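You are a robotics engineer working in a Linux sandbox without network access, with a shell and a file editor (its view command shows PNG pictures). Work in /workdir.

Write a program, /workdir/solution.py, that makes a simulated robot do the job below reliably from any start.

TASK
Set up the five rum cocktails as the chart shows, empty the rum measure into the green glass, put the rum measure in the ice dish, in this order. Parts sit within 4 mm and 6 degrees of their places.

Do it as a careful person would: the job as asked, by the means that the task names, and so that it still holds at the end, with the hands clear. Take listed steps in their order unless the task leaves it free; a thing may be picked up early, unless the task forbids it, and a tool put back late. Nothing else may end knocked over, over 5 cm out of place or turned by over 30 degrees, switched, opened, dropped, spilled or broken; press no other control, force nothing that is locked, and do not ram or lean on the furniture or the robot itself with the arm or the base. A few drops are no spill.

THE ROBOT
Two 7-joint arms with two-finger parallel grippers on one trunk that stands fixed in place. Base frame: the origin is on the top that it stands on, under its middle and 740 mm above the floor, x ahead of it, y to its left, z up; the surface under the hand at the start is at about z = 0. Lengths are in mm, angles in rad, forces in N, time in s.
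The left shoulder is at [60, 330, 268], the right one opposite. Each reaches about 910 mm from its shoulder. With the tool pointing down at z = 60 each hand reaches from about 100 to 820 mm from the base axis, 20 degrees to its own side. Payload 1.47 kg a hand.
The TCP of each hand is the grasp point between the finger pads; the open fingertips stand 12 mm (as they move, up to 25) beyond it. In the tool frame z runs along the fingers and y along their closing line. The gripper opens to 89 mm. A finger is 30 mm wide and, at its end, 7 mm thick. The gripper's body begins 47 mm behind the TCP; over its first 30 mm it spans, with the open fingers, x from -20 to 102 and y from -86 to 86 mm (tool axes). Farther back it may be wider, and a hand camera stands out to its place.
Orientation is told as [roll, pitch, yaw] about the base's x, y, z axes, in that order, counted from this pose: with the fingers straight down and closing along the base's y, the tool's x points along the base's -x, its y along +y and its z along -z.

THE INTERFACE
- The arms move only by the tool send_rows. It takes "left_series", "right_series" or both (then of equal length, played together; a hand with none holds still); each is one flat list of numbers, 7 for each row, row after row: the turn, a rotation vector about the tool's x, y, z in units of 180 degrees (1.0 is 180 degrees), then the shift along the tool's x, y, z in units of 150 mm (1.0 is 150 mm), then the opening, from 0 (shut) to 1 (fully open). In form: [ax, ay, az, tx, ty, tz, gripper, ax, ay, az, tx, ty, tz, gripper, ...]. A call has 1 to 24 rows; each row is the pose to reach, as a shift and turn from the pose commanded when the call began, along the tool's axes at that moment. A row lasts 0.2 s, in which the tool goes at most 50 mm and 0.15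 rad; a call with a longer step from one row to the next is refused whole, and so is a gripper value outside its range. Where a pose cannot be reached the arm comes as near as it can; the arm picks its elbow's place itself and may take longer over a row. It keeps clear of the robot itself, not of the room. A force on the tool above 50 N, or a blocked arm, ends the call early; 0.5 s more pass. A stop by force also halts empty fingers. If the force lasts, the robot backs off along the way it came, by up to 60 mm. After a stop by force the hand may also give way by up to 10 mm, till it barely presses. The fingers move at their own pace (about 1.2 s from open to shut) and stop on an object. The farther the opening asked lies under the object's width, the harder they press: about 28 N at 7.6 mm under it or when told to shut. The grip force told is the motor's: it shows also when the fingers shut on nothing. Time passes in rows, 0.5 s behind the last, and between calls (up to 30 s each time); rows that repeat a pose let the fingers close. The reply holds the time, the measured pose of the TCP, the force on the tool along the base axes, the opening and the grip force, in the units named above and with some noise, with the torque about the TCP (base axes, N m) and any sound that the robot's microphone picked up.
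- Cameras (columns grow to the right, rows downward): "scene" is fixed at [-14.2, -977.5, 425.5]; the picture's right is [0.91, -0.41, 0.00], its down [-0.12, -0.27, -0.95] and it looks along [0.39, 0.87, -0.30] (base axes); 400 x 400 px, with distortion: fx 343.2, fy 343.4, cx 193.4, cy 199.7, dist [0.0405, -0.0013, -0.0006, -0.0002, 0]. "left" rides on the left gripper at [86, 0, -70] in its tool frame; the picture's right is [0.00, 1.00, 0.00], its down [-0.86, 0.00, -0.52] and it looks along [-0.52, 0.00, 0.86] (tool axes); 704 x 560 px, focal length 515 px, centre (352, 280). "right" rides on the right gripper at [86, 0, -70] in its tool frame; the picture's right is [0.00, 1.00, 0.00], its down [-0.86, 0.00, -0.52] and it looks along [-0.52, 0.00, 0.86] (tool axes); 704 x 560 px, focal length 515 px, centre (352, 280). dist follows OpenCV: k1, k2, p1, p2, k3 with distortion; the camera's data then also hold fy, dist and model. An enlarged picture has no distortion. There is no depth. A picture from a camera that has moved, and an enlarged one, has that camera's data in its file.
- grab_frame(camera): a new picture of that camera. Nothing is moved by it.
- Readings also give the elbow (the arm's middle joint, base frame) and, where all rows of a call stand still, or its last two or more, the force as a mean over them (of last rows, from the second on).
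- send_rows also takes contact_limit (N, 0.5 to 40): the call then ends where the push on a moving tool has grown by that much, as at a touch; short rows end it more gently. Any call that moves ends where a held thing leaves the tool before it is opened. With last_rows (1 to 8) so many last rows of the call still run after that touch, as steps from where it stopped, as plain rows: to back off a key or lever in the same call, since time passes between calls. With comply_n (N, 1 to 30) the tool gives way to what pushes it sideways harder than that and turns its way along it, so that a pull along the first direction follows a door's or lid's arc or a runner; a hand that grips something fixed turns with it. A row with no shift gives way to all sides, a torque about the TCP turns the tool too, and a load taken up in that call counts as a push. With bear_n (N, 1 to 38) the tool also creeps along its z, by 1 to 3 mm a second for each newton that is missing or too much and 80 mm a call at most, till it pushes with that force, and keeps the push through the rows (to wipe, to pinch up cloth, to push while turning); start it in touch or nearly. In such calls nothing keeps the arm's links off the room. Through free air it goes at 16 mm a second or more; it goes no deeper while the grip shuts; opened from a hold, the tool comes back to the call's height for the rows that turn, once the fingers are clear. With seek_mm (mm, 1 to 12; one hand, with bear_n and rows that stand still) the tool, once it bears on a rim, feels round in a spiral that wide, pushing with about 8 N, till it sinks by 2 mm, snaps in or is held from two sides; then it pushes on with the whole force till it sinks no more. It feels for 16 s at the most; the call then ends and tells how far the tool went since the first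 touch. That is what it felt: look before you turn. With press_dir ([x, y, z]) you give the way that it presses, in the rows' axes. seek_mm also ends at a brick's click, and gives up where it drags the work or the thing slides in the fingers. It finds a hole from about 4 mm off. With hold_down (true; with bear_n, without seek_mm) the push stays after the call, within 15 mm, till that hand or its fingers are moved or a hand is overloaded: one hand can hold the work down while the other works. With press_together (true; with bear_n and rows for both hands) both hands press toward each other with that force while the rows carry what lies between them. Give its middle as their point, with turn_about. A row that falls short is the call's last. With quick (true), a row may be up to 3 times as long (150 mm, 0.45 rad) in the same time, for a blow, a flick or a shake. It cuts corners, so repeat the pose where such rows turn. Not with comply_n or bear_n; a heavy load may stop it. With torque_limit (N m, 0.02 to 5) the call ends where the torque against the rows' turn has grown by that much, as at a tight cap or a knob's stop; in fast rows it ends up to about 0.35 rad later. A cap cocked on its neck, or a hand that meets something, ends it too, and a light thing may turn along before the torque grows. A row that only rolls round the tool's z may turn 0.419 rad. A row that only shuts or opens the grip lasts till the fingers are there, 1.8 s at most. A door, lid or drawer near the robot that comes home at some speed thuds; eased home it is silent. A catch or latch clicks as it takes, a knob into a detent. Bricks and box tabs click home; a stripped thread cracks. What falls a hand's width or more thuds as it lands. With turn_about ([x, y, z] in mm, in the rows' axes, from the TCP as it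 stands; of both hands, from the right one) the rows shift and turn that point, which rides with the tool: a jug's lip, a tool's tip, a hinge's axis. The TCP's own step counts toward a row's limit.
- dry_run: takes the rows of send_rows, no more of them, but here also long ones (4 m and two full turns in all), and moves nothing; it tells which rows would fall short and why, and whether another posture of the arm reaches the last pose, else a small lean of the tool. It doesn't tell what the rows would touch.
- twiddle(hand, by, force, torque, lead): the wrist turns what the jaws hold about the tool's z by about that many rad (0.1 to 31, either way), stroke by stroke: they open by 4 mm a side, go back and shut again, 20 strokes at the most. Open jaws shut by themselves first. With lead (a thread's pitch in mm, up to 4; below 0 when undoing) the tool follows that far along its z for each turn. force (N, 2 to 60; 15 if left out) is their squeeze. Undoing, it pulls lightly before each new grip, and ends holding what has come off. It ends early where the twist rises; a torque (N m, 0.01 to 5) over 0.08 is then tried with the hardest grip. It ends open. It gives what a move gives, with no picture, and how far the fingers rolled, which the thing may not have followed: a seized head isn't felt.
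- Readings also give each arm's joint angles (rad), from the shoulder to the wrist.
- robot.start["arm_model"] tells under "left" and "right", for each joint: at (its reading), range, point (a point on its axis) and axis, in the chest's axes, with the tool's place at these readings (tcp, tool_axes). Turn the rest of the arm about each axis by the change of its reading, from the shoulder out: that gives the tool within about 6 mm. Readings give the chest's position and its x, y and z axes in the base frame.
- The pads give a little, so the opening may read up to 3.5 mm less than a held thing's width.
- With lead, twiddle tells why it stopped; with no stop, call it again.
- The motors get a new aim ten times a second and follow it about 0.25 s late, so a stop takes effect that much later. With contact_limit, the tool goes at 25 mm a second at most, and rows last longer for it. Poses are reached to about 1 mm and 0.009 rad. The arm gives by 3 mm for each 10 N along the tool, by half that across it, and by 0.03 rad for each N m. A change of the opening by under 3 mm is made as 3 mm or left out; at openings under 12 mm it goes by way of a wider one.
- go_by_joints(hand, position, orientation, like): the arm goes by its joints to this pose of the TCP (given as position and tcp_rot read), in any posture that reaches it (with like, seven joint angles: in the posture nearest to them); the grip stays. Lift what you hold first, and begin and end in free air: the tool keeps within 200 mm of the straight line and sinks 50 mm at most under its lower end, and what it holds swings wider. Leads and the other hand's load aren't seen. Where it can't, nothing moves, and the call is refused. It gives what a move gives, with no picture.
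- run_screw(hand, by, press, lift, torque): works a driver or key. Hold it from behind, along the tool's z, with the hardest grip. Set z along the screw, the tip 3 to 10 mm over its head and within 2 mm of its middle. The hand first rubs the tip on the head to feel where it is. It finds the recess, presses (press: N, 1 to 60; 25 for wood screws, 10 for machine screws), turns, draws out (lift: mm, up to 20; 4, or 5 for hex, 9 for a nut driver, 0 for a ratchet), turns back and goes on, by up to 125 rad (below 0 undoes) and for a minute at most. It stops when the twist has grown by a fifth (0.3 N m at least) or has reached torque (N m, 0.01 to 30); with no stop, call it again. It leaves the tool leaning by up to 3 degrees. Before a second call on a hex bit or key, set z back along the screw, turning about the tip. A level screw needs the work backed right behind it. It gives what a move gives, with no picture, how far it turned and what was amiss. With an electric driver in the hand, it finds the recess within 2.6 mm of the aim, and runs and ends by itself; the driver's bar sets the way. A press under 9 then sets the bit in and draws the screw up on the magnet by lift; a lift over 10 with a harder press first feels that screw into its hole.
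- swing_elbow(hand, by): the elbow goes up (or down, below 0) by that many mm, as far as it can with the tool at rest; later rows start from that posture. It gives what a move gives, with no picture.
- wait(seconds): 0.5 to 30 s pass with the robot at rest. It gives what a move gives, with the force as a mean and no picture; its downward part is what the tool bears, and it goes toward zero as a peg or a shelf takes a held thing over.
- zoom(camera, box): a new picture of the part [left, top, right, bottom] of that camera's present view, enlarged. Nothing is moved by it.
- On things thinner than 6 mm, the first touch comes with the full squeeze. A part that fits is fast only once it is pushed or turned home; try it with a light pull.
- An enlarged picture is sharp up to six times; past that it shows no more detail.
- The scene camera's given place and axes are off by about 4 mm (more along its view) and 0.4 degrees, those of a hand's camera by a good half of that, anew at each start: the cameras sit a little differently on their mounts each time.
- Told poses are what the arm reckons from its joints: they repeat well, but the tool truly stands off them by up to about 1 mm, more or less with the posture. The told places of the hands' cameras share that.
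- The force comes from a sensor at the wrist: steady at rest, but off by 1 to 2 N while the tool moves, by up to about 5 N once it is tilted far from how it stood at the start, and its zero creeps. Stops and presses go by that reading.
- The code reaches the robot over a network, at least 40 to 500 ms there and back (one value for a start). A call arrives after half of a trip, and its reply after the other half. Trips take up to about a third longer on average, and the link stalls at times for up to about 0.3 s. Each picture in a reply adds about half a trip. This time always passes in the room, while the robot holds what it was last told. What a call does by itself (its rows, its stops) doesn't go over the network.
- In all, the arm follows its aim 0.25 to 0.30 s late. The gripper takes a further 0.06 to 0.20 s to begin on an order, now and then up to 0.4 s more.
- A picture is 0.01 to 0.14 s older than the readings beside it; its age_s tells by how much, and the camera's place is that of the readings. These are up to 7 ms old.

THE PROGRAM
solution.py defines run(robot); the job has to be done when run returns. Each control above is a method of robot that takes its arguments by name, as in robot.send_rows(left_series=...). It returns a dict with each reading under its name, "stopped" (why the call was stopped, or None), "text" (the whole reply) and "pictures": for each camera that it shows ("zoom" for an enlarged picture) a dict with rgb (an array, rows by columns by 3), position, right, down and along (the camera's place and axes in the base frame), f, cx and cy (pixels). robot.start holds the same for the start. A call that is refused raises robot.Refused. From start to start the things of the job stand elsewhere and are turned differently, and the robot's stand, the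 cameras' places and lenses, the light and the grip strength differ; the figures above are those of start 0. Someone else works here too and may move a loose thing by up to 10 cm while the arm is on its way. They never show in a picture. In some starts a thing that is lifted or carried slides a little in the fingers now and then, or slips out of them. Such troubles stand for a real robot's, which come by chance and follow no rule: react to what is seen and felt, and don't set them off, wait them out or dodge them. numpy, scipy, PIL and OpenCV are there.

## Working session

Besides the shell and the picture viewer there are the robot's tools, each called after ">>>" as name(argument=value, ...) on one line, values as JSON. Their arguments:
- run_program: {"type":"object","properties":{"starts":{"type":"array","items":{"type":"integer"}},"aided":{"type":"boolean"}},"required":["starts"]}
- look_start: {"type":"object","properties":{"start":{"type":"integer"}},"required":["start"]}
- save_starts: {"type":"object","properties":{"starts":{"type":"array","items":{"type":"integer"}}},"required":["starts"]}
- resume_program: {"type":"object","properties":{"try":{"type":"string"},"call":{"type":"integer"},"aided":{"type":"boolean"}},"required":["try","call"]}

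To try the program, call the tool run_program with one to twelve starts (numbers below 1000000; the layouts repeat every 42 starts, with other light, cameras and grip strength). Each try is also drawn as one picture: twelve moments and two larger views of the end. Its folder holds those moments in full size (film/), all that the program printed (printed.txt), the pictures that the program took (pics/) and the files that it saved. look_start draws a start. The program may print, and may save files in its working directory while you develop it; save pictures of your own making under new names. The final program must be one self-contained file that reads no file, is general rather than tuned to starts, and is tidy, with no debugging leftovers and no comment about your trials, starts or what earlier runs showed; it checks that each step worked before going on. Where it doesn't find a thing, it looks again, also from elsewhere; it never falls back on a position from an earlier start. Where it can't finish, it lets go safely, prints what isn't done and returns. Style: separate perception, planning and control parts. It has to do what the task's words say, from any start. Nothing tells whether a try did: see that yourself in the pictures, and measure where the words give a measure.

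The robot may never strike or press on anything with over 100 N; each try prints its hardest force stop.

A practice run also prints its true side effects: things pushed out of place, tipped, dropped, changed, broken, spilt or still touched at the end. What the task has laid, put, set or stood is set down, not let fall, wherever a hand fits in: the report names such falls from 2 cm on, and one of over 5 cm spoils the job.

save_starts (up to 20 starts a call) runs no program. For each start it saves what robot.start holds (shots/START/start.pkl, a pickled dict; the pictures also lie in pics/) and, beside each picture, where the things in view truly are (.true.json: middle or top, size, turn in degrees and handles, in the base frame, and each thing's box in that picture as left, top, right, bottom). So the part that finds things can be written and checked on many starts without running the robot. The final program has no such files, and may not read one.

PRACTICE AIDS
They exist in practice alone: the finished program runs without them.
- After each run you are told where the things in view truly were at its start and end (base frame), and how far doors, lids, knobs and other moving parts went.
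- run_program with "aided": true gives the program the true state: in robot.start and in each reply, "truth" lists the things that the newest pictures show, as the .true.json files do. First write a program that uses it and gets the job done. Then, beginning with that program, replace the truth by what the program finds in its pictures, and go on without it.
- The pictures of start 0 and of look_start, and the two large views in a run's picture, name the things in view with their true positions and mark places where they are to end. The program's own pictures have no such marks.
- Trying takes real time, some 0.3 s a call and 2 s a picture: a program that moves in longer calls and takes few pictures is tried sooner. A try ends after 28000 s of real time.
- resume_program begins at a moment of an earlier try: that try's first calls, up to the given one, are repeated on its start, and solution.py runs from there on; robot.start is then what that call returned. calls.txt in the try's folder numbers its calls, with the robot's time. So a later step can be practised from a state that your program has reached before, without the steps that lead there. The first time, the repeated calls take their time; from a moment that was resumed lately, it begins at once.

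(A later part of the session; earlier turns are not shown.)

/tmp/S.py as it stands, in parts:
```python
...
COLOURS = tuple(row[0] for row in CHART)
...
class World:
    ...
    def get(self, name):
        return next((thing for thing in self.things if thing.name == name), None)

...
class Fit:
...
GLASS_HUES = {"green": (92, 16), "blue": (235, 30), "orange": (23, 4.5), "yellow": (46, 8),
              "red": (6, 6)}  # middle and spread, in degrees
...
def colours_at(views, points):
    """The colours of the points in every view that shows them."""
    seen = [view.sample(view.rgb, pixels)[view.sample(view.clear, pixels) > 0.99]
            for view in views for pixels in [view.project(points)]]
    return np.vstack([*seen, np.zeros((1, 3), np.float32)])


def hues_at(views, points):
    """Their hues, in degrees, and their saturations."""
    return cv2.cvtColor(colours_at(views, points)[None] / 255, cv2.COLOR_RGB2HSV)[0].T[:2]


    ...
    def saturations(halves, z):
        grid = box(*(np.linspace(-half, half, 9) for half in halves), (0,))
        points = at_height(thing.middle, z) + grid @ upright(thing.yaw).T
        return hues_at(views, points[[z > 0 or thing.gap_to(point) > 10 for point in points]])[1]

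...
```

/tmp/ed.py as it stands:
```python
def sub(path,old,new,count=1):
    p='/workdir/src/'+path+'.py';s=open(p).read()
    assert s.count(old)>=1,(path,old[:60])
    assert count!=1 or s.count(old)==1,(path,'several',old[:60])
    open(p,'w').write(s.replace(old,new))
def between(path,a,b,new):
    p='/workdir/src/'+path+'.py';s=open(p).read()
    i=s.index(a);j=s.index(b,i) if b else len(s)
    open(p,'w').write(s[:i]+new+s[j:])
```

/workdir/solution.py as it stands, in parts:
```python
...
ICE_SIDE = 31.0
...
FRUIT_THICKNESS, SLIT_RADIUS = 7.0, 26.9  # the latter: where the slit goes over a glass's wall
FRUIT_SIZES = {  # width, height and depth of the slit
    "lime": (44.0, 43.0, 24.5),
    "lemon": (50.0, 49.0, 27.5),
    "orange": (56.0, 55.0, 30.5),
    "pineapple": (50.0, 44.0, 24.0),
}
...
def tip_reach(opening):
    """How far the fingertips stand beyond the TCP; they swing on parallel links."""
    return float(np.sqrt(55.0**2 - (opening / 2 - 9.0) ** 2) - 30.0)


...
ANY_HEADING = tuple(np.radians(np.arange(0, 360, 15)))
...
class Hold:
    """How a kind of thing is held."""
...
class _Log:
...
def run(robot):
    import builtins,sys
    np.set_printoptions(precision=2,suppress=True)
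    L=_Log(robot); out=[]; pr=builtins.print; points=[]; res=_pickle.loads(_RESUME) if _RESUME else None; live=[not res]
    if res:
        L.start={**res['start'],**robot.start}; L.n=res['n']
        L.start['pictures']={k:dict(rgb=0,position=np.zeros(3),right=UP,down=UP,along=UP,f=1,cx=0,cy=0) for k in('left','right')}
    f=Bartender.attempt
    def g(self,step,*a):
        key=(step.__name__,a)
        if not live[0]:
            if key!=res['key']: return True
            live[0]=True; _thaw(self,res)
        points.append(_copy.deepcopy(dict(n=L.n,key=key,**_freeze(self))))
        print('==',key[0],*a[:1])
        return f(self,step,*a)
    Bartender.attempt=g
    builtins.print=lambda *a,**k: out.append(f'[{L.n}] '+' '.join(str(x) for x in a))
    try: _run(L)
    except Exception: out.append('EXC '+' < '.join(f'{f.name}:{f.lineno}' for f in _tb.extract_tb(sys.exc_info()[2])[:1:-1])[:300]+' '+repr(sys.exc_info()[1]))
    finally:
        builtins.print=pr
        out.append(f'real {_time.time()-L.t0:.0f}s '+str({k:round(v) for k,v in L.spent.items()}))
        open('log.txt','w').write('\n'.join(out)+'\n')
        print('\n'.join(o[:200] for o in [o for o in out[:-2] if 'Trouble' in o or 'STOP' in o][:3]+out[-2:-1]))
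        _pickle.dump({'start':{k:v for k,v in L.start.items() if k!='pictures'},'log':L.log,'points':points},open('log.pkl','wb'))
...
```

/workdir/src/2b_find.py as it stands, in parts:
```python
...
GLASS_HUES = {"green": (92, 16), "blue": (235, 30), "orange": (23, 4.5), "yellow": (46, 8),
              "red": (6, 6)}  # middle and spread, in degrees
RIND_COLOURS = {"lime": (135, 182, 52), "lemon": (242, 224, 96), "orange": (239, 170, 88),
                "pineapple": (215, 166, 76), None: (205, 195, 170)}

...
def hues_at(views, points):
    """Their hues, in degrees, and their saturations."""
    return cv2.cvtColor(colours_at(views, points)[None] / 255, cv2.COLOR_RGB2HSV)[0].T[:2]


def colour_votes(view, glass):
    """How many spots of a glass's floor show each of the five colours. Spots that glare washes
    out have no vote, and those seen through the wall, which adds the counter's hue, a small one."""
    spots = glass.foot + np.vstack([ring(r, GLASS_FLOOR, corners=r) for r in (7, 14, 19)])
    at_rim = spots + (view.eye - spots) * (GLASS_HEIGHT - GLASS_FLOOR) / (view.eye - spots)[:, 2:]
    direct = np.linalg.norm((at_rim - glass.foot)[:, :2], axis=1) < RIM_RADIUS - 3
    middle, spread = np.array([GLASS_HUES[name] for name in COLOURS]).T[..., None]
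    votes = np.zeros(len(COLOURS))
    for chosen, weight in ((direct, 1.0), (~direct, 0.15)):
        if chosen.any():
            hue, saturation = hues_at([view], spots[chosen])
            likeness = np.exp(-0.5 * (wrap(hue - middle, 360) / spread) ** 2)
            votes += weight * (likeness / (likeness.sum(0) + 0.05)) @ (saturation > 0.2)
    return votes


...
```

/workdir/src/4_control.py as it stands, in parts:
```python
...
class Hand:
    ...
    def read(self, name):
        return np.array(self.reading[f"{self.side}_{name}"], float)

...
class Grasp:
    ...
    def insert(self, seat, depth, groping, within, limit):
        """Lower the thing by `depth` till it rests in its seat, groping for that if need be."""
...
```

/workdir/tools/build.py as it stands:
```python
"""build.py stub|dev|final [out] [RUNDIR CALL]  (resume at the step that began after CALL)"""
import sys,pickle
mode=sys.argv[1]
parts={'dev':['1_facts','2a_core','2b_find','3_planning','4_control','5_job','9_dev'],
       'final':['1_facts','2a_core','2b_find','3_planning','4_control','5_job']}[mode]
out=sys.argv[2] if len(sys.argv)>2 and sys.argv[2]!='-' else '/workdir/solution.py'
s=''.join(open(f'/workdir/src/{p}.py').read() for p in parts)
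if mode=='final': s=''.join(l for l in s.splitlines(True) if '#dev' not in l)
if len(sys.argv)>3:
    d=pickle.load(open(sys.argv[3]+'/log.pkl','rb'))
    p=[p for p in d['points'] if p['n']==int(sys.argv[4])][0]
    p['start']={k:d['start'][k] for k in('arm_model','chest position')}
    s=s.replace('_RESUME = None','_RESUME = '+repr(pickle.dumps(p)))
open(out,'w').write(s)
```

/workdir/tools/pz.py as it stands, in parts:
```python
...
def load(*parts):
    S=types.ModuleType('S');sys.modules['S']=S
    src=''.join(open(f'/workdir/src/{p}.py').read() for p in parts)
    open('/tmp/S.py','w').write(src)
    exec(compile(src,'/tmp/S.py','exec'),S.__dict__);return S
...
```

```bash
cd /workdir; cat /tmp/ed.py; python3 - <<'E'
import sys;sys.path.insert(0,'/tmp')
from ed import *
sub('2b_find','''              "red": (6, 6)}  # middle and spread, in degrees
''','''              "red": (6, 6)}  # middle and spread, in degrees
OVEREXPOSED_HUES = {**GLASS_HUES, "green": (98, 12), "orange": (28, 6), "yellow": (52, 8)}
''')
sub('2b_find','''    """Their hues, in degrees, and their saturations."""
    return cv2.cvtColor(colours_at(views, points)[None] / 255, cv2.COLOR_RGB2HSV)[0].T[:2]
''','''    """Their hues, in degrees, their saturations and their brightnesses."""
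    return cv2.cvtColor(colours_at(views, points)[None] / 255, cv2.COLOR_RGB2HSV)[0].T
''')
sub('2b_find','''    middle, spread = np.array([GLASS_HUES[name] for name in COLOURS]).T[..., None]
''','''    usual, overexposed = (np.array([hues[name] for name in COLOURS]).T[..., None]
                          for hues in (GLASS_HUES, OVEREXPOSED_HUES))
''')
sub('2b_find','''            hue, saturation = hues_at([view], spots[chosen])
''','''            hue, saturation, brightness = hues_at([view], spots[chosen])
            middle, spread = np.where(brightness > 0.97, overexposed, usual)
''')
E
grep -n "hues_at" src/*.py; cat tools/judge.py; python3 - <<'E'
import pickle,numpy as np
d=pickle.load(open('/workdir/runs/051_start28/log.pkl','rb'))
last=None
for e in d['log']:
    T=e.get('truth')
    if not T: continue
    T=T['things'] if isinstance(T,dict) else T
    s=[(t['name'],t.get('centre'),t['yaw']) for t in T if t['name'] in('blue glass','lime wheel','ice block') and t.get('centre') and abs(t['centre'][1]-95)<30 and abs(t['centre'][0]-290)<30]
    if s and s!=last: print(e['n'],e['call'],[x[0] for x in e['stack']][-4:],s);last=s
E
```

```text
def sub(path,old,new,count=1):
    p='/workdir/src/'+path+'.py';s=open(p).read()
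    assert s.count(old)>=1,(path,old[:60])
    assert count!=1 or s.count(old)==1,(path,'several',old[:60])
    open(p,'w').write(s.replace(old,new))
def between(path,a,b,new):
    p='/workdir/src/'+path+'.py';s=open(p).read()
    i=s.index(a);j=s.index(b,i) if b else len(s)
    open(p,'w').write(s[:i]+new+s[j:])
src/2b_find.py:170:def hues_at(views, points):
src/2b_find.py:186:            hue, saturation, brightness = hues_at([view], spots[chosen])
src/2b_find.py:198:        return hues_at(views, points[[z > 0 or thing.gap_to(point) > 10 for point in points]])[1]
"""judge.py RUNS...: last known truth of each thing from the log (aided runs), against the chart"""
import sys,pickle,numpy as np
w=lambda a,p:(a+p/2)%p-p/2
for run in sys.argv[1:]:
    d=pickle.load(open(run+'/log.pkl','rb'));T={};parts={}
    for e in d['log']:
        for x in e.get('truth') or []:
            if 'centre' not in x: continue
            if x['name'].endswith('glass') or x['name'] in('tasting board','ice dish','rum measure'): T[x['name']]=x
            elif 38<x['centre'][2]<100 and x['name']!='garnish rack':
                G=[g for n,g in T.items() if n.endswith('glass') and np.hypot(*(np.array(g['centre'])-x['centre'])[:2])<33]
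                if G: parts[G[0]['name'].split()[0],'ice' if 'ice' in x['name'] else 'fruit']=x
    if 'tasting board' not in T: continue
    b=T['tasting board'];o=[]
    for c,y in(('green',0),('blue',25),('orange',50)):
        x=parts.get((c,'ice'))
        o.append(f"{w(x['yaw']-b['yaw']-y,90):3.0f}/{np.hypot(*(np.array(x['centre'])-T[c+' glass']['centre'])[:2]):.1f}/{x['centre'][2]:.0f}" if x else '-')
    for c in('green','blue','orange','yellow','red'):
        x=parts.get((c,'fruit'))
        if x:
            a=np.radians(b['yaw']+30);e=np.array(x['centre'])[:2]-T[c+' glass']['centre'][:2]-27.5*np.array([np.cos(a),np.sin(a)])
        o.append(f"{w(x['yaw']-b['yaw']-30,180):2.0f}/{np.hypot(*e):.1f}" if x else '-')
    print(run.split('/')[-1].ljust(12),*o)
80 send_rows ['go_on', 'travel', 'follow', 'send'] [('blue glass', [284.0, 100.0, 168.0], 173.0)]
83 send_rows ['bring', 'move_to', 'follow', 'send'] [('blue glass', [284.0, 99.0, 73.0], 173.0)]
86 send_rows ['insert', 'move_to', 'follow', 'send'] [('blue glass', [285.0, 99.0, 65.0], 173.0)]
87 send_rows ['place_glass', 'insert', 'settle', 'send'] [('blue glass', [284.0, 100.0, 67.0], 173.0)]
88 send_rows ['place_glass', 'insert', 'settle', 'send'] [('blue glass', [284.0, 100.0, 66.0], 173.0)]
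89 send_rows ['lower', 'shift', 'follow', 'send'] [('blue glass', [284.0, 100.0, 60.0], 173.0)]
90 send_rows ['lower', 'shift', 'follow', 'send'] [('blue glass', [284.0, 100.0, 54.0], 173.0)]
228 send_rows ['go_on', 'travel', 'follow', 'send'] [('blue glass', [284.0, 100.0, 54.0], 173.0), ('ice block', [283.0, 99.0, 153.0], -63.0)]
230 send_rows ['bring', 'move_to', 'follow', 'send'] [('blue glass', [284.0, 100.0, 54.0], 173.0), ('ice block', [285.0, 98.0, 117.0], -63.0)]
231 grab_frame ['lower_ice_into', 'bring', 'look', 'look'] [('blue glass', [284.0, 100.0, 54.0], 173.0), ('ice block', [286.0, 98.0, 117.0], -63.0)]
232 send_rows ['add_ice', 'lower_ice_into', 'settle', 'send'] [('blue glass', [284.0, 100.0, 54.0], 173.0), ('ice block', [284.0, 98.0, 115.0], -63.0)]
233 send_rows ['lower', 'shift', 'follow', 'send'] [('blue glass', [284.0, 100.0, 54.0], 173.0), ('ice block', [284.0, 98.0, 85.0], -63.0)]
234 send_rows ['lower_ice_into', 'let_go', 'set_opening', 'send'] [('blue glass', [284.0, 100.0, 54.0], 173.0), ('ice block', [284.0, 99.0, 43.0], -63.0)]
329 send_rows ['go_on', 'travel', 'follow', 'send'] [('blue glass', [284.0, 100.0, 54.0], 173.0), ('lime wheel', [299.0, 78.0, 162.0], -58.0), ('ice block', [284.0, 99.0, 43.0], -63.0)]
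331 send_rows ['bring', 'move_to', 'follow', 'send'] [('blue glass', [284.0, 100.0, 54.0], 173.0), ('lime wheel', [297.0, 79.0, 124.0], -58.0), ('ice block', [284.0, 99.0, 43.0], -63.0)]
332 grab_frame ['garnish', 'bring', 'look', 'look'] [('blue glass', [284.0, 100.0, 54.0], 173.0), ('lime wheel', [297.0, 79.0, 125.0], -58.0), ('ice block', [284.0, 99.0, 43.0], -63.0)]
333 send_rows ['insert', 'move_to', 'follow', 'send'] [('blue glass', [284.0, 100.0, 54.0], 173.0), ('lime wheel', [297.0, 79.0, 119.0], -58.0), ('ice block', [284.0, 99.0, 43.0], -63.0)]
334 send_rows ['garnish', 'insert', 'settle', 'send'] [('blue glass', [284.0, 100.0, 54.0], 173.0), ('lime wheel', [298.0, 79.0, 121.0], -58.0), ('ice block', [284.0, 99.0, 43.0], -63.0)]
335 send_rows ['lower', 'shift', 'follow', 'send'] [('blue glass', [284.0, 100.0, 54.0], 173.0), ('lime wheel', [298.0, 79.0, 114.0], -58.0), ('ice block', [284.0, 99.0, 43.0], -63.0)]
336 send_rows ['lower', 'shift', 'follow', 'send'] [('blue glass', [284.0, 100.0, 54.0], 173.0), ('lime wheel', [299.0, 78.0, 93.0], -57.0), ('ice block', [284.0, 99.0, 43.0], -63.0)]
337 send_rows ['garnish', 'let_go', 'set_opening', 'send'] [('blue glass', [284.0, 98.0, 54.0], 178.0), ('lime wheel', [301.0, 78.0, 92.0], -53.0), ('ice block', [284.0, 97.0, 43.0], -58.0)]
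```

```bash
cd /workdir; cat src/4_control.py
```

```text
# ======================================================================================
# Control
# ======================================================================================

ROWS_PER_CALL = 24
TOUCHED = "as much as was asked"  # in the reply to a call that ended at its contact limit
PARKED_JOINTS = (0.43, -1.13, -0.92, 1.96, -0.88, 1.92, 0.87)  # elbow back and out of the way
GENTLY = dict(step=18.0, turn=0.09)


class Hand:
    """One arm with its gripper and camera. It tracks the pose that it last commanded."""

    def __init__(self, robot, side):
        self.robot, self.side = robot, side
        self.arm = Arm(robot.start["arm_model"][side], np.array(robot.start["chest position"]))
        self.outward = np.sign(self.arm.shoulder[1])
        self.opening = FULL_OPENING
        self.parked = False
        self.accept(robot.start)
        picture = robot.start["pictures"][side]
        self.told_camera = self.camera = Camera.as_told(picture, self.place, self.axes)
        self.finger_pictures = [picture["rgb"]]

    # ---- readings

    def accept(self, reading):
        """Take the measured pose for the commanded one."""
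        self.reading = reading
        self.aim_place, self.aim_axes = self.place, self.axes

    def read(self, name):
        return np.array(self.reading[f"{self.side}_{name}"], float)

    @property
    def place(self):
        return self.read("position")

    @property
    def axes(self):
        return Rotation.from_euler("xyz", self.read("tcp_rot")).as_matrix() @ TOOL_DOWN

    @property
    def pose(self):
        """The commanded pose."""
        return Pose.of(self.aim_place, self.aim_axes)

    @property
    def twist(self):
        """Arm.twist of the present pose, on the side of the range where the wrist really is."""
        roll = self.arm.roll_sense * self.read("joint angles")[6]
        return roll + wrap(self.arm.twist(self.pose) - roll)

    def in_tool(self, point):
        return self.axes.T @ (point - self.place)

    def in_base(self, tool_point):
        return self.place + self.axes @ tool_point

    def rest(self, seconds=0.5):
        self.reading = self.robot.wait(seconds=seconds)

    def look(self):
        """Take a picture. The first few that show the fingers wide open calibrate the camera."""
        rgb = self.robot.grab_frame(camera=self.side)["pictures"][self.side]["rgb"]
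        if self.read("width") > FULL_OPENING - 0.5 and len(self.finger_pictures) < 6:
            self.finger_pictures.append(rgb)
            self.camera = calibrated(self.told_camera, self.finger_pictures) or self.camera
        view = View(rgb, self.camera, self.place, self.axes)
        view.hide_fingers(float(self.read("width")))
        return view

    # ---- moves

    def series(self, poses):
        """The rows for the poses. Their turns run on smoothly past half a turn."""
        rows, last = [], np.zeros(3)
        for pose in poses:
            turn = Rotation.from_matrix(self.aim_axes.T @ pose.axes).as_rotvec() / np.pi
            other = turn - 2 * turn / max(np.linalg.norm(turn), 1e-9)
            last = min((turn, other), key=lambda vector: np.linalg.norm(vector - last))
            shift = self.aim_axes.T @ (pose.place - self.aim_place) / 150
            rows += [*last, *shift, self.opening / FULL_OPENING]
        return {f"{self.side}_series": [float(value) for value in rows]}

    def can_follow(self, route, then=()):
        """Ask the robot whether a route, thinned out to fit a call, and more poses are in reach."""
        stride = -(-len(route) // (ROWS_PER_CALL - len(then)))
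        try:
            reply = self.robot.dry_run(**self.series([*route[::-stride][::-1], *then]))
        except self.robot.Refused:
            return False
        return "fall short" not in reply["text"]

    def send(self, poses, **options):
        """Send one call. Returns whether it was ended by the touch that was asked for."""
        start, goal = self.aim_place, poses[-1]
        self.parked = False
        self.reading = self.robot.send_rows(**self.series(poses), **options)
        why = self.reading["stopped"]
        if not why and np.linalg.norm(self.place - goal.place) < 10:
            self.aim_place, self.aim_axes = goal.place, goal.axes
            return False
        if why and TOUCHED in why:
            line = (goal.place - start) / max(np.linalg.norm(goal.place - start), 1e-6)
            self.aim_place = start + line * (line @ (self.place - start))
            if not np.allclose(goal.axes, self.aim_axes, atol=0.01):
                self.aim_axes = self.axes
            return True
        self.accept(self.reading)
        raise Trouble(why or f"the {self.side} arm fell short")

    def follow(self, poses, step=40.0, turn=0.13, **options):
        """Pass through the poses, easing in and out, by at most `step` mm and `turn` rad a row."""
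        path = np.array([[*pose.place, *pose.angles] for pose in [self.pose, *poses]])
        path[:, 3] = np.unwrap(path[:, 3])
        legs = np.diff(path, axis=0)
        effort = np.max([np.linalg.norm(legs[:, :3], axis=1) / step,
                         np.abs(legs[:, 3:]) @ [1, 0.5, 0.5] / turn,
                         np.linalg.norm(legs[:, 3:], axis=1) / turn], 0)
        clock = np.concatenate([[0], np.cumsum(effort + 1e-9)])
        calls = int(clock[-1] // (ROWS_PER_CALL - 4)) + 1
        span = clock[-1] / calls
        pace = np.array([0.4, *np.ones(int(np.ceil(max(span - 0.8, 0)))), 0.4, 0])
        for call in range(calls):
            moments = span * (call + np.cumsum(pace) / pace.sum())
            rows = np.stack([np.interp(moments, clock, column) for column in path.T], 1)
            if self.send([Pose(row[:3], *row[3:]) for row in rows], **options):
                return True
        return False

    def shift(self, by, **options):
        return self.follow([self.pose.shifted(by)], **options)

    def rise(self, height=CARRY_HEIGHT, **options):
        if self.aim_place[2] < height - 1:
            self.follow([self.pose.raised_to(height)], **options)

    def lower(self, by, limit, step=4.0):
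        """Go down until the push grows by `limit`. Returns whether something was touched."""
        return self.shift(-by * UP, step=step, contact_limit=limit)

    def settle(self, tool_point, target, within):
        """Correct the arm's small following error until a point of the tool is at the target.

        The joints ignore very small steps, so each correction is made with a little hop.
        `within` holds the tolerances along the heading, across it and in height.
        """
        frame = np.array([bearing(self.pose.heading), bearing(self.pose.heading + np.pi / 2), UP])
        for attempt in range(8):
            error = target - self.in_base(tool_point)
            if np.all(np.abs(frame @ error) < np.multiply(within, 1 + 0.1 * attempt)):
                break
            goal = self.pose.shifted(error * (1.0 if np.linalg.norm(error) > 1.2 else 0.7))
            self.send([goal.shifted(3 * UP), goal, goal, goal])

    def set_opening(self, opening):
        self.opening = opening
        self.send([self.pose])

    def holds(self, width):
        return self.read("finger_force") > 1.0 and abs(self.read("width") - width) < 4.0

    # ---- getting about

    def find_route(self, ways, room):
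        """The best of the ways that the robot agrees to, and the route to it."""
        options = approaches(self.arm, room, self.pose, self.twist, ways, self.opening)
        for way, route in options[:16]:
            if self.can_follow(route, way.poses[1:] + [way.poses[-1].shifted(-6 * UP)]):
                return way, route
        return None, None

    def lift_elbow(self):
        """The plans count on a high elbow, but the arm lets it sag as the hand turns."""
        height = self.read("elbow")[2]
        sag = self.arm.elbow_height(self.pose) - height
        if sag > 40 and height < 480:
            self.reading = self.robot.swing_elbow(hand=self.side, by=float(sag))
            print("  ELBOW", round(height), round(sag), round(self.read("elbow")[2]))  #dev

    def travel(self, ways, room, **speed):
        """Go to the first pose of one of the ways. Returns that way's poses, or None."""
        self.rise(**speed)
        self.lift_elbow()
        way, route = self.find_route(ways, room)
        if way:
            self.follow(route, **speed)
            self.lift_elbow()
        return way and way.poses

    def go_by_joints(self, pose, like):
        """Go to a pose with the tool straight down, in a posture like this one."""
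        try:
            self.accept(self.robot.go_by_joints(
                hand=self.side, position=[float(value) for value in pose.place],
                orientation=[0.0, 0.0, float(wrap(pose.heading))], like=[float(v) for v in like]))
        except self.robot.Refused:
            return False
        return not self.reading["stopped"]

    def swing(self, pose, like, room):
        """Swing the empty hand by the joints; that is done high up and away from the charts."""
        self.rise()
        x, y, z = self.aim_place
        if z > 300 and x < 420 and self.go_by_joints(pose, like):
            return True
        for place in np.array([(np.clip(x, 330, 400), y, 330), (370, self.outward * 200, 330),
                               (350, self.outward * 450, 360)]):
            heading = self.arm.azimuth(place) + np.pi + np.clip(self.twist, -2.6, 2.6)
            if self.travel([Way([Pose(place, heading)])], room) and self.go_by_joints(pose, like):
                return True
        return False

    def park(self, room):
        if not self.parked:
            spot = Pose(np.array([160.0, self.outward * 700, 340.0]), -self.outward * 1.8)
            self.parked = self.swing(spot, PARKED_JOINTS, room)
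            print("park refused") if not self.parked else 0  #dev

    def get_ready(self, room):
        """Come over the counter, with the elbow up."""
        if self.parked or abs(self.read("joint angles")[2]) > 0.9:
            place = np.array([350.0, self.outward * 130, 320.0])
            pose = Pose(place, self.arm.azimuth(place) + np.pi)
            self.swing(pose, self.arm.postures([pose])[0][0], room)
            self.parked = False
        self.rise()


class Grasp:
    """A thing in a hand, or about to be."""

    def __init__(self, hand, plan):
        self.hand, self.thing, self.hold, self.tilt = hand, plan.thing, plan.hold, plan.tilt
        self.foot = plan.hold.foot(plan.tilt)  # of the thing, in the tool's axes
        self.ways = list(plan.ways)  # for each stage that is to come

    @property
    def axes(self):
        """The thing's axes in the tool's."""
        return self.hold.axes(self.tilt)

    def pose_for(self, foot, yaw=None):
        """The pose near the present one in which the thing stands upright with its foot here."""
        heading = self.hand.pose.heading
        if yaw is not None:
            heading += wrap(yaw - heading, self.hold.turns[1])
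        return aimed(heading, self.tilt).bringing(self.foot, foot)

    def pose_on(self, thing):
        """The pose near the present one that holds the thing where and as this one is."""
        if thing.lean:
            return self.hold.over_lying(thing, self.tilt).bringing(self.foot, thing.foot)
        return self.pose_for(thing.foot, thing.yaw)

    def height_over(self, point):
        return self.hand.in_base(self.foot)[2] - point[2]

    def look(self):
        """A view that leaves out the held thing."""
        view = self.hand.look()
        body = self.foot + body_of(self.thing) @ self.axes.T
        view.hide(self.hand.place + body @ self.hand.axes.T)
        return view

    def inspect(self, full=False):
        """Look at a held glass or measure, and take note if it has slid in the fingers."""
        if self.thing.kind not in FLOORS or self.tilt < -1.0 or self.hold.roll:
            return None  # there is no view into a mouth
        view = self.hand.look()
        fit = held_fit(view, self.thing.kind, self.foot, self.axes, full)
        foot = self.hand.in_tool(fit.origin) * [1, 0, 1]
        tilt = Pose.of(foot, fit.axes.T @ view.tool).tilt
        print("  held", self.axes.T @ (foot - self.foot), round(np.degrees(tilt - self.tilt), 1), f"s{fit.support:.2f}")  #dev
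        slid = np.linalg.norm(foot - self.foot) > 3 or abs(tilt - self.tilt) > 0.04
        if slid and fit.support > 0.35:
            self.foot, self.tilt = foot, tilt
            print("  SLID")  #dev
        return view, fit

    def move_to(self, foot):
        """Bring the thing's foot to a spot in the air. If it touches something, it has slid."""
        if self.hand.follow([self.pose_for(foot)], contact_limit=5):
            print("  BUMP", self.hand.in_base(self.foot) - foot)  #dev
            self.hand.shift(10 * UP)
            self.inspect()

    def turn(self, by):
        """Turn the thing where it stands."""
        pose = self.hand.pose
        turned = replace(pose, heading=pose.heading + by)
        foot = pose.place + pose.axes @ self.foot
        self.hand.follow([turned.bringing(self.foot, foot)], turn=0.03)

    def close(self):
        """Go down round the thing and grip it. Returns whether it is in the fingers."""
        hand, thing, hold = self.hand, self.thing, self.hold
        if hand.lower(self.height_over(thing.foot), 4):
            return False
        hand.settle(self.foot, thing.foot, (1.0, 0.6, 0.7))
        for squeeze in hold.squeezes:
            hand.set_opening(squeeze)
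            if hand.holds(hold.width):
                self.foot[[0, 2]] = hand.in_tool(thing.foot)[[0, 2]]
                return True
            hand.set_opening(hold.opening)
        return False

    def insert(self, seat, depth, groping, within, limit):
        """Lower the thing by `depth` till it rests in its seat, groping for that if need be."""
        hand = self.hand
        for _ in range(20):
            self.inspect()
            over = seat + groping.aim() + (depth + 3.5) * UP
            self.move_to(over)
            hand.settle(self.foot, over, within)
            above = hand.pose
            if hand.lower(6.5, 0.7 * limit, 0.55 * limit) and self.height_over(seat) > depth - 2:
                print("  missed", at_height(over - seat, 0), hand.in_base(self.foot) - seat)  #dev
                groping.missed(hand.in_base(self.foot) - seat)
            elif hand.lower(self.height_over(seat) + 5, limit, limit):
                print("  insert", at_height(over - seat, 0), hand.in_base(self.foot) - seat, hand.read("contact_force"))  #dev
                if self.height_over(seat) < depth / 2:
                    return
            else: print("  no touch")  #dev
            hand.follow([above], step=5)
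        raise Trouble(f"the {self.thing.name} does not go into its place")
```

```bash
cd /workdir; sed -n 200,420p src/3_planning.py; cat > /tmp/gt.py <<'E'
import pickle,numpy as np,glob,sys,re
rows=[]
for run in sorted(glob.glob('/workdir/runs/0[45]*_start*')):
    try: d=pickle.load(open(run+'/log.pkl','rb'))
    except: continue
    L=d['log'];txt=open(run+'/log.txt').read().split('\n')
    for i,e in enumerate(L):
        st=[x[0] for x in e['stack']]
        if e.get('truth') and 'garnish' in st and st[-3:]==['let_go','set_opening','send']:
            key=[p['key'] for p in d['points'] if p['n']<e['n']][-1]
            g=lambda e:next((t for t in e['truth'] if t['name']==key[1][0]+' glass'),None)
            a,b,c=g(L[i-3]),g(L[i-1]),g(L[i+2])
            plan=[l for l in txt if 'plan' in l and int(l[1:l.index(']')])<e['n']][-1].split()
            if a and b and c: rows.append((abs((c['yaw']-a['yaw']+180)%360-180),abs((b['yaw']-a['yaw']+180)%360-180),np.hypot(*(np.array(c['centre'])-a['centre'])[:2]).round(1),run.split('/')[-1],e['n'],key[1],plan[2],plan[3]))
print(len(rows))
for r in sorted(rows)[::-1][:16]: print(r)
import collections
print(collections.Counter((r[5][1],r[7]) for r in rows))
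E
python3 /tmp/gt.py
```

```text
        """Where the thing's foot is in the tool's axes."""
        return [-self.lead * tilt, 0, self.depth] - self.axes(tilt) @ (self.height * UP)

    def can_stand(self, tilt):
        """Whether a vessel that is held so can be set down upright."""
        return not self.roll and min(RIGHTING_TILTS) - 0.1 < tilt < max(RIGHTING_TILTS) + 0.1

    def over_lying(self, thing, tilt):
        """The aim of a hand on a lying vessel that has this tilt once the vessel is upright."""
        on_upright = aimed(self.spin + np.pi * (tilt > 0), tilt, self.roll)
        return Pose.of(thing.foot, thing.axes @ on_upright.axes)


def holds_for(shape, measure_empty=False):
    leans = (0.0, 0.25, -0.25, 0.45, -0.45, 0.65, -0.65)
    if shape in FRUIT_SIZES:  # barely squeezed: fruit is soft
        return [Hold(FRUIT_THICKNESS, 18.0, (6.3, 6.15, 6.0), FRUIT_SIZES[shape][1] - 14,
                     tip_reach(FRUIT_THICKNESS), (0, np.pi), leans)]
    if shape == "ice":  # by its top edge: the fingers do not fit into a glass with it
        return [Hold(ICE_SIDE, 46.0, (26.0,), ICE_SIDE - 7, tip_reach(ICE_SIDE), ANY_HEADING[::6],
                     leans, 12.0)]
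    if shape == "glass":
        return [Hold(57.0, 76.0, (50.0,), 62.0, 0.0, ANY_HEADING, (0.0, 0.3, 0.6, -0.3, 0.85))]
    if shape == "measure":  # to pour, the hand leans against the way that it will tip
        tilts = (0.45, 0.15, 0.75, -0.7) if measure_empty else (0.95, 1.1, 0.8, -0.65, -0.8)
        return [Hold(42.0, 66.0, (36.0,), 40.0, 0.0, ANY_HEADING, tilts)]
    return holds_for_lying(*VESSELS[shape.removeprefix("lying ")])


def holds_for_lying(length, radius, foot_radius):
    """A lying vessel may be hemmed in: then it is taken near an end, with the fingertips only,
    or by its two ends."""
    aslant, holds = (*RIGHTING_TILTS, 1.55, -1.55, -1.75, 1.75, -1.3, -1.95), []
    for cost, (shallow, share) in enumerate(product((False, True), (0.6, 0.3, 0.8))):
        width = 2 * (foot_radius + share * (radius - foot_radius))
        depth = tip_reach(width) - (4.0 if shallow else width / 2 - 11.0)
        holds.append(Hold(width, width + 14, (width - 8,), share * length, depth, ANY_HEADING,
                          aslant, cost=0.3 * cost))
    for roll, spin in product((np.pi / 2, -np.pi / 2), (0, 0.3, -0.3, 0.6, -0.6)):
        holds.append(Hold(length, min(length + 14, FULL_OPENING), (length - 8,), length / 2,
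                          tip_reach(length) + 3, (), (0.0,), cost=1 + abs(spin),
                          roll=roll, spin=spin - roll))
    return holds


def from_above(pose):
    """The poses on the way straight down to a pose."""
    return [pose.raised_to(max(CARRY_HEIGHT, pose.place[2] + 35)), pose.shifted(35 * UP), pose]


def ways_to(arm, room, hold, tilt, foot, yaw):
    """The ways down to where a thing held so has its foot here and is turned by yaw."""
    poses = [aimed(yaw + turn, tilt).bringing(hold.foot(tilt), foot) for turn in hold.turns]
    return rank(arm, room, [from_above(pose) for pose in poses], hold.opening)


def ways_onto(arm, room, hold, tilt, thing):
    """The ways down to a thing, be it standing or lying."""
    if not thing.lean:
        return ways_to(arm, room, hold, tilt, thing.foot, thing.yaw)
    pose = hold.over_lying(thing, tilt).bringing(hold.foot(tilt), thing.foot)
    return rank(arm, room, [from_above(pose)], hold.opening)


def ways_to_look(arm, room, point, distance, tilt, headings):
    """The ways to hold the camera so that it has a point in the middle of its picture."""
    ahead = CAMERA_PLACE + distance * np.array([-np.sin(CAMERA_SLANT), 0, np.cos(CAMERA_SLANT)])
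    poses = [aimed(heading, tilt).bringing(ahead, point) for heading in headings]
    return rank(arm, room, [[pose] for pose in poses if pose.place[2] > CARRY_HEIGHT], FULL_OPENING)


def hovering(pose, opening, top):
    """The pose straight over another one at which all of the hand is just clear of a height."""
    spheres = spheres_at([pose], hand_spheres(opening))[0]
    return pose.shifted((top + 12 - (spheres[:, 2] - spheres[:, 3]).min()) * UP)


def ice_release(glass, tilt):
    """Where the foot of a held ice block is when the fingers are just over the glass's rim."""
    hold = holds_for("ice")[0]
    corner = (FINGER_WIDTH / 2 - hold.lead * abs(tilt)) * np.sin(abs(tilt))
    return glass.foot + (GLASS_HEIGHT + 1.5 + corner - hold.height) * UP


def fruit_seat(glass, kind, yaw):
    """Where the foot of a piece of fruit is when its slit sits on the glass's rim."""
    return glass.foot + SLIT_RADIUS * bearing(yaw) + (GLASS_HEIGHT - FRUIT_SIZES[kind][2]) * UP


class Groping:
    """Where to aim next while a thing keeps landing on the edge of its seat. The seat lies at
    one of the offsets, likely within `spread`, and takes the thing from up to `play` away."""

    def __init__(self, offsets, spread, play):
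        self.offsets = offsets
        self.chances = np.exp(-0.5 * (np.linalg.norm(offsets, axis=1) / spread) ** 2)
        self.takes = np.exp(-(np.linalg.norm(offsets[:, None] - offsets, axis=2) / play) ** 4)

    def aim(self):
        return self.offsets[np.argmax(self.takes @ self.chances)]

    def missed(self, landing):
        nearest = np.argmin(np.linalg.norm(self.offsets - landing, axis=1))
        self.chances *= 1 - 0.8 * self.takes[nearest]


def pouring(foot, level, onward, glass):
    """Poses that tip the held measure toward `onward` over a glass, its lip coming down as it tips.

    `foot` is the measure's, in the tool's axes; in the pose `level` it stands upright.
    """
    lip = foot + level.axes.T @ (MEASURE_RADIUS * onward + MEASURE_HEIGHT * UP)
    poses = []
    for tip, inside, above in POUR_PATH:
        turn = Rotation.from_rotvec(np.radians(tip) * np.cross(UP, onward)).as_matrix()
        spot = glass.foot + (inside - RIM_RADIUS) * onward + (GLASS_HEIGHT + above) * UP
        poses.append(Pose.of(spot, turn @ level.axes).bringing(lip, spot))
    return [poses[0].raised_to(max(CARRY_HEIGHT, poses[0].place[2]))] + poses


def ways_to_pour(arm, room, hold, tilt, glass):
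    """The hand swings over from the tilt that it has. Tipping a little askew, it passes
    beside the upright, which helps near a column."""
    foot, level = hold.foot(tilt), aimed(0, tilt).axes
    load = [(*(foot + level.T @ [*(radius - 5) * bearing(angle)[:2], z]), 5)
            for radius, z in ((MEASURE_FOOT_RADIUS, 4), (19, 28), (MEASURE_RADIUS, 52))
            for angle in ANY_HEADING[::3]]
    spheres = np.vstack([hand_spheres(hold.width), load])
    ways = []
    for skew in (0, 0.3, -0.3, 0.55, -0.55):
        candidates = []
        for heading in ANY_HEADING:
            onward = -np.sign(tilt) * bearing(heading + skew)
            poses = pouring(foot, aimed(heading, tilt), onward, glass)
            lift = max(8 - room.gap(spheres_at(poses, spheres)).min(), 0)
            if lift < 16:
                candidates.append([pose.shifted(lift * UP) for pose in poses])
        for way in rank(arm, room, candidates, hold.width, np.array(load)):
            ways.append(Way(way.poses, way.merit - 0.5 * abs(skew)))
    return sorted(ways, key=lambda way: -way.merit)


@dataclass
class Plan:
    """Which thing to take, with which arm and how, and the ways for each stage from the pick on."""

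    arm: Arm
    thing: Thing
    hold: Hold
    tilt: float
    ways: list

    @property
    def merit(self):
        detour = self.thing.lean != 0 and not self.hold.can_stand(self.tilt)
        cost = abs(abs(self.tilt) - self.hold.tilts[0]) + self.hold.cost + detour
        return min(stage[0].merit for stage in self.ways) - cost


def plans_for(arms, world, things, stages):
    """The plans for taking one of the things that leave all the later stages in reach too.
    A stage maps an arm, a room, a hold and a tilt to ways."""
    holds, plans = holds_for(things[0].shape, world.measure_empty), []
    grips = [(hold, tilt) for hold in holds for tilt in hold.tilts]
    for (hold, tilt), thing, arm in product(grips, things, arms):
        room = Room(world, [thing])
        ways = [ways_onto(arm, room, hold, tilt, thing)]
        for stage in stages:
            ways.append(ways[-1] and stage(arm, room, hold, tilt))
        if all(ways):
            plans.append(Plan(arm, thing, hold, tilt, ways))
    return plans


def resting_places(arm, world, thing, can_stand, near):
    """How a held thing may be set down: as it stood, else on one of the nearest free spots. A
    lying vessel is stood up; if the hold does not allow that, it is laid ready for a new grip."""
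    others = [other for other in world.things if other is not thing]
    gap = 55 if not thing.lean else 75
    spots = box(np.arange(250, 460, 25), np.arange(-600, 610, 25), (0,))
    spots = sorted((spot for spot in spots if all(other.gap_to(spot) > gap for other in others)),
                   key=lambda spot: level_distance(spot, near) + 3 * abs(spot[0] - 350))
    standing = [replace(thing, foot=spot, lean=0.0) for spot in spots[:24:3]]
    if not thing.lean:
        return [thing, *standing]
    if can_stand:
        return standing
    room, hold, ranked = Room(world, [thing]), holds_for(thing.shape)[0], []
    for spot, yaw in product(standing, ANY_HEADING[::3]):
        laid = replace(spot, yaw=yaw).fallen_over()
        laid.foot = laid.foot + at_height(laid.foot - laid.middle, 0)
        ranked += [(way.merit, laid) for way in ways_onto(arm, room, hold, hold.tilts[0], laid)]
    return [laid for _, laid in sorted(ranked, key=lambda entry: -entry[0])]


def sweep(arm, start, goal, start_twist=None, count=12):
    """Poses between two poses that keep the wrist in its range and the hand off its own column."""
    start_twist = arm.twist(start) if start_twist is None else start_twist
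    keep_off = min(290.0, *(level_distance(end.place, arm.shoulder) for end in (start, goal)))
    poses = []
    for share in np.arange(1, count + 1) / count:
        place = start.place + share * (goal.place - start.place)
        short = keep_off - level_distance(place, arm.shoulder)
        place = place + max(short, 0) * bearing(arm.azimuth(place))
        twist = start_twist + share * (arm.twist(goal) - start_twist)
        lean = (start.angles + share * (goal.angles - start.angles))[1:]
        poses.append(Pose(place, arm.azimuth(place) + np.pi + twist, *lean))
    return poses


def routes(arm, room, start, start_twist, goal, opening):
    """Yield the routes from one pose to another that are clear and in reach, each with what
    speaks against it: the direct one, then some that turn the hand in the open."""
    def margins(poses):
        hand = spheres_at(poses, hand_spheres(opening))
        gap = np.minimum(room.gap(hand), trunk_gap(arm, hand, 85) + 15)
        return gap.min(), arm.postures(poses)[1].min()

    def turning_at(place):
        facing = arm.azimuth(place) + np.pi
        first = replace(start, place=place, heading=facing + np.clip(start_twist, -3, 3))
235
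(5.0, 0.0, np.float64(2.0), '051_start28', 337, ('blue', 'lime'), 'right', '-0.65')
(1.0, 1.0, np.float64(1.0), '041_start43', 404, ('yellow', 'pineapple'), 'left', '0.0')
(1.0, 1.0, np.float64(0.0), '043_start49', 367, ('orange', 'orange'), 'right', '-0.25')
(1.0, 1.0, np.float64(0.0), '041_start47', 333, ('blue', 'lime'), 'right', '-0.25')
(1.0, 0.0, np.float64(1.4), '041_start44', 348, ('blue', 'lime'), 'right', '-0.65')
(1.0, 0.0, np.float64(0.0), '050_start303', 336, ('blue', 'lime'), 'left', '0.0')
(1.0, 0.0, np.float64(0.0), '043_start55', 344, ('blue', 'lime'), 'right', '0.0')
(0.0, 1.0, np.float64(0.0), '051_start316', 328, ('blue', 'lime'), 'right', '-0.65')
(0.0, 0.0, np.float64(1.0), '051_start4', 412, ('orange', 'orange'), 'right', '0.0')
(0.0, 0.0, np.float64(1.0), '051_start316', 364, ('orange', 'orange'), 'left', '0.0')
(0.0, 0.0, np.float64(1.0), '050_start13', 397, ('yellow', 'pineapple'), 'right', '0.0')
(0.0, 0.0, np.float64(1.0), '050_start13', 371, ('orange', 'orange'), 'right', '0.0')
(0.0, 0.0, np.float64(1.0), '045_start100', 443, ('red', 'lemon'), 'right', '-0.25')
(0.0, 0.0, np.float64(1.0), '041_start45', 331, ('blue', 'lime'), 'left', '0.0')
(0.0, 0.0, np.float64(0.0), '051_start51', 448, ('red', 'lemon'), 'left', '0.0')
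(0.0, 0.0, np.float64(0.0), '051_start51', 420, ('yellow', 'pineapple'), 'left', '0.0')
Counter({('lime', '0.0'): 46, ('orange', '0.0'): 45, ('lemon', '0.0'): 35, ('pineapple', '0.0'): 32, ('lime', '0.25'): 22, ('lime', '-0.25'): 11, ('lemon', '-0.25'): 10, ('pineapple', '-0.25'): 10, ('lime', '-0.45'): 7, ('lime', '-0.65'): 7, ('pineapple', '-0.45'): 3, ('pineapple', '-0.65'): 2, ('orange', '-0.25'): 2, ('lemon', '0.25'): 2, ('lime', '0.65'): 1})
```

```bash
cd /workdir; python3 - <<'E'
import sys;sys.path.insert(0,'/tmp')
from ed import *
between('3_planning','''    leans = (0.0, 0.25''','''    if shape == "glass":''','''    leans, steep = (0.0, 0.25, -0.25, 0.45, -0.45), (0.65, -0.65)
    if shape in FRUIT_SIZES:  # barely squeezed: fruit is soft
        hold = Hold(FRUIT_THICKNESS, 18.0, (6.3, 6.15, 6.0), FRUIT_SIZES[shape][1] - 14,
                    tip_reach(FRUIT_THICKNESS), (0, np.pi), leans)
        # Fingers that lean steeply take it higher up, or they would open against the glass's rim.
        return [hold, replace(hold, height=hold.height + 2.5, tilts=steep, cost=steep[0])]
    if shape == "ice":  # by its top edge: the fingers do not fit into a glass with it
        return [Hold(ICE_SIDE, 46.0, (26.0,), ICE_SIDE - 7, tip_reach(ICE_SIDE), ANY_HEADING[::6],
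                     leans + steep, 12.0)]
''')
E
python3 /tmp/gt.py >/dev/null; sed -i 's/^for r in sorted.*/print([r[3] for r in rows if abs(float(r[7]))>0.6])/' /tmp/gt.py; python3 /tmp/gt.py | head -2
python3 tools/build.py dev; python3 - <<'E'
s=open('/workdir/solution.py').read()
s=s.replace("    L=_Log(robot); out=[]","    global _GAIN; _GAIN=(1.22,0,0) if robot.start['pictures']['right']['rgb'].mean()>150 else (0.6,0.8,3)\n    L=_Log(robot); out=[str(_GAIN)]")
open('/workdir/solution.py','w').write(s)
import cv2,glob
for st in (13,28,44,316,105,19,54,50,49,55,47,312,40):
    f=glob.glob(f'/workdir/runs/*_start{st}/pics/000_right.png')
    if f: print(st,cv2.imread(f[-1]).mean().round(),end='; ')
E
```

```text
235
['041_start44', '041_start44', '045_start101', '045_start78', '045_start86', '045_start86', '050_start316', '051_start238', '051_start28', '051_start316']
13 199.0; 28 160.0; 44 141.0; 316 179.0; 105 160.0; 19 156.0; 54 148.0; 50 131.0; 49 135.0; 55 162.0; 47 142.0; 312 136.0; 40 158.0; 
```

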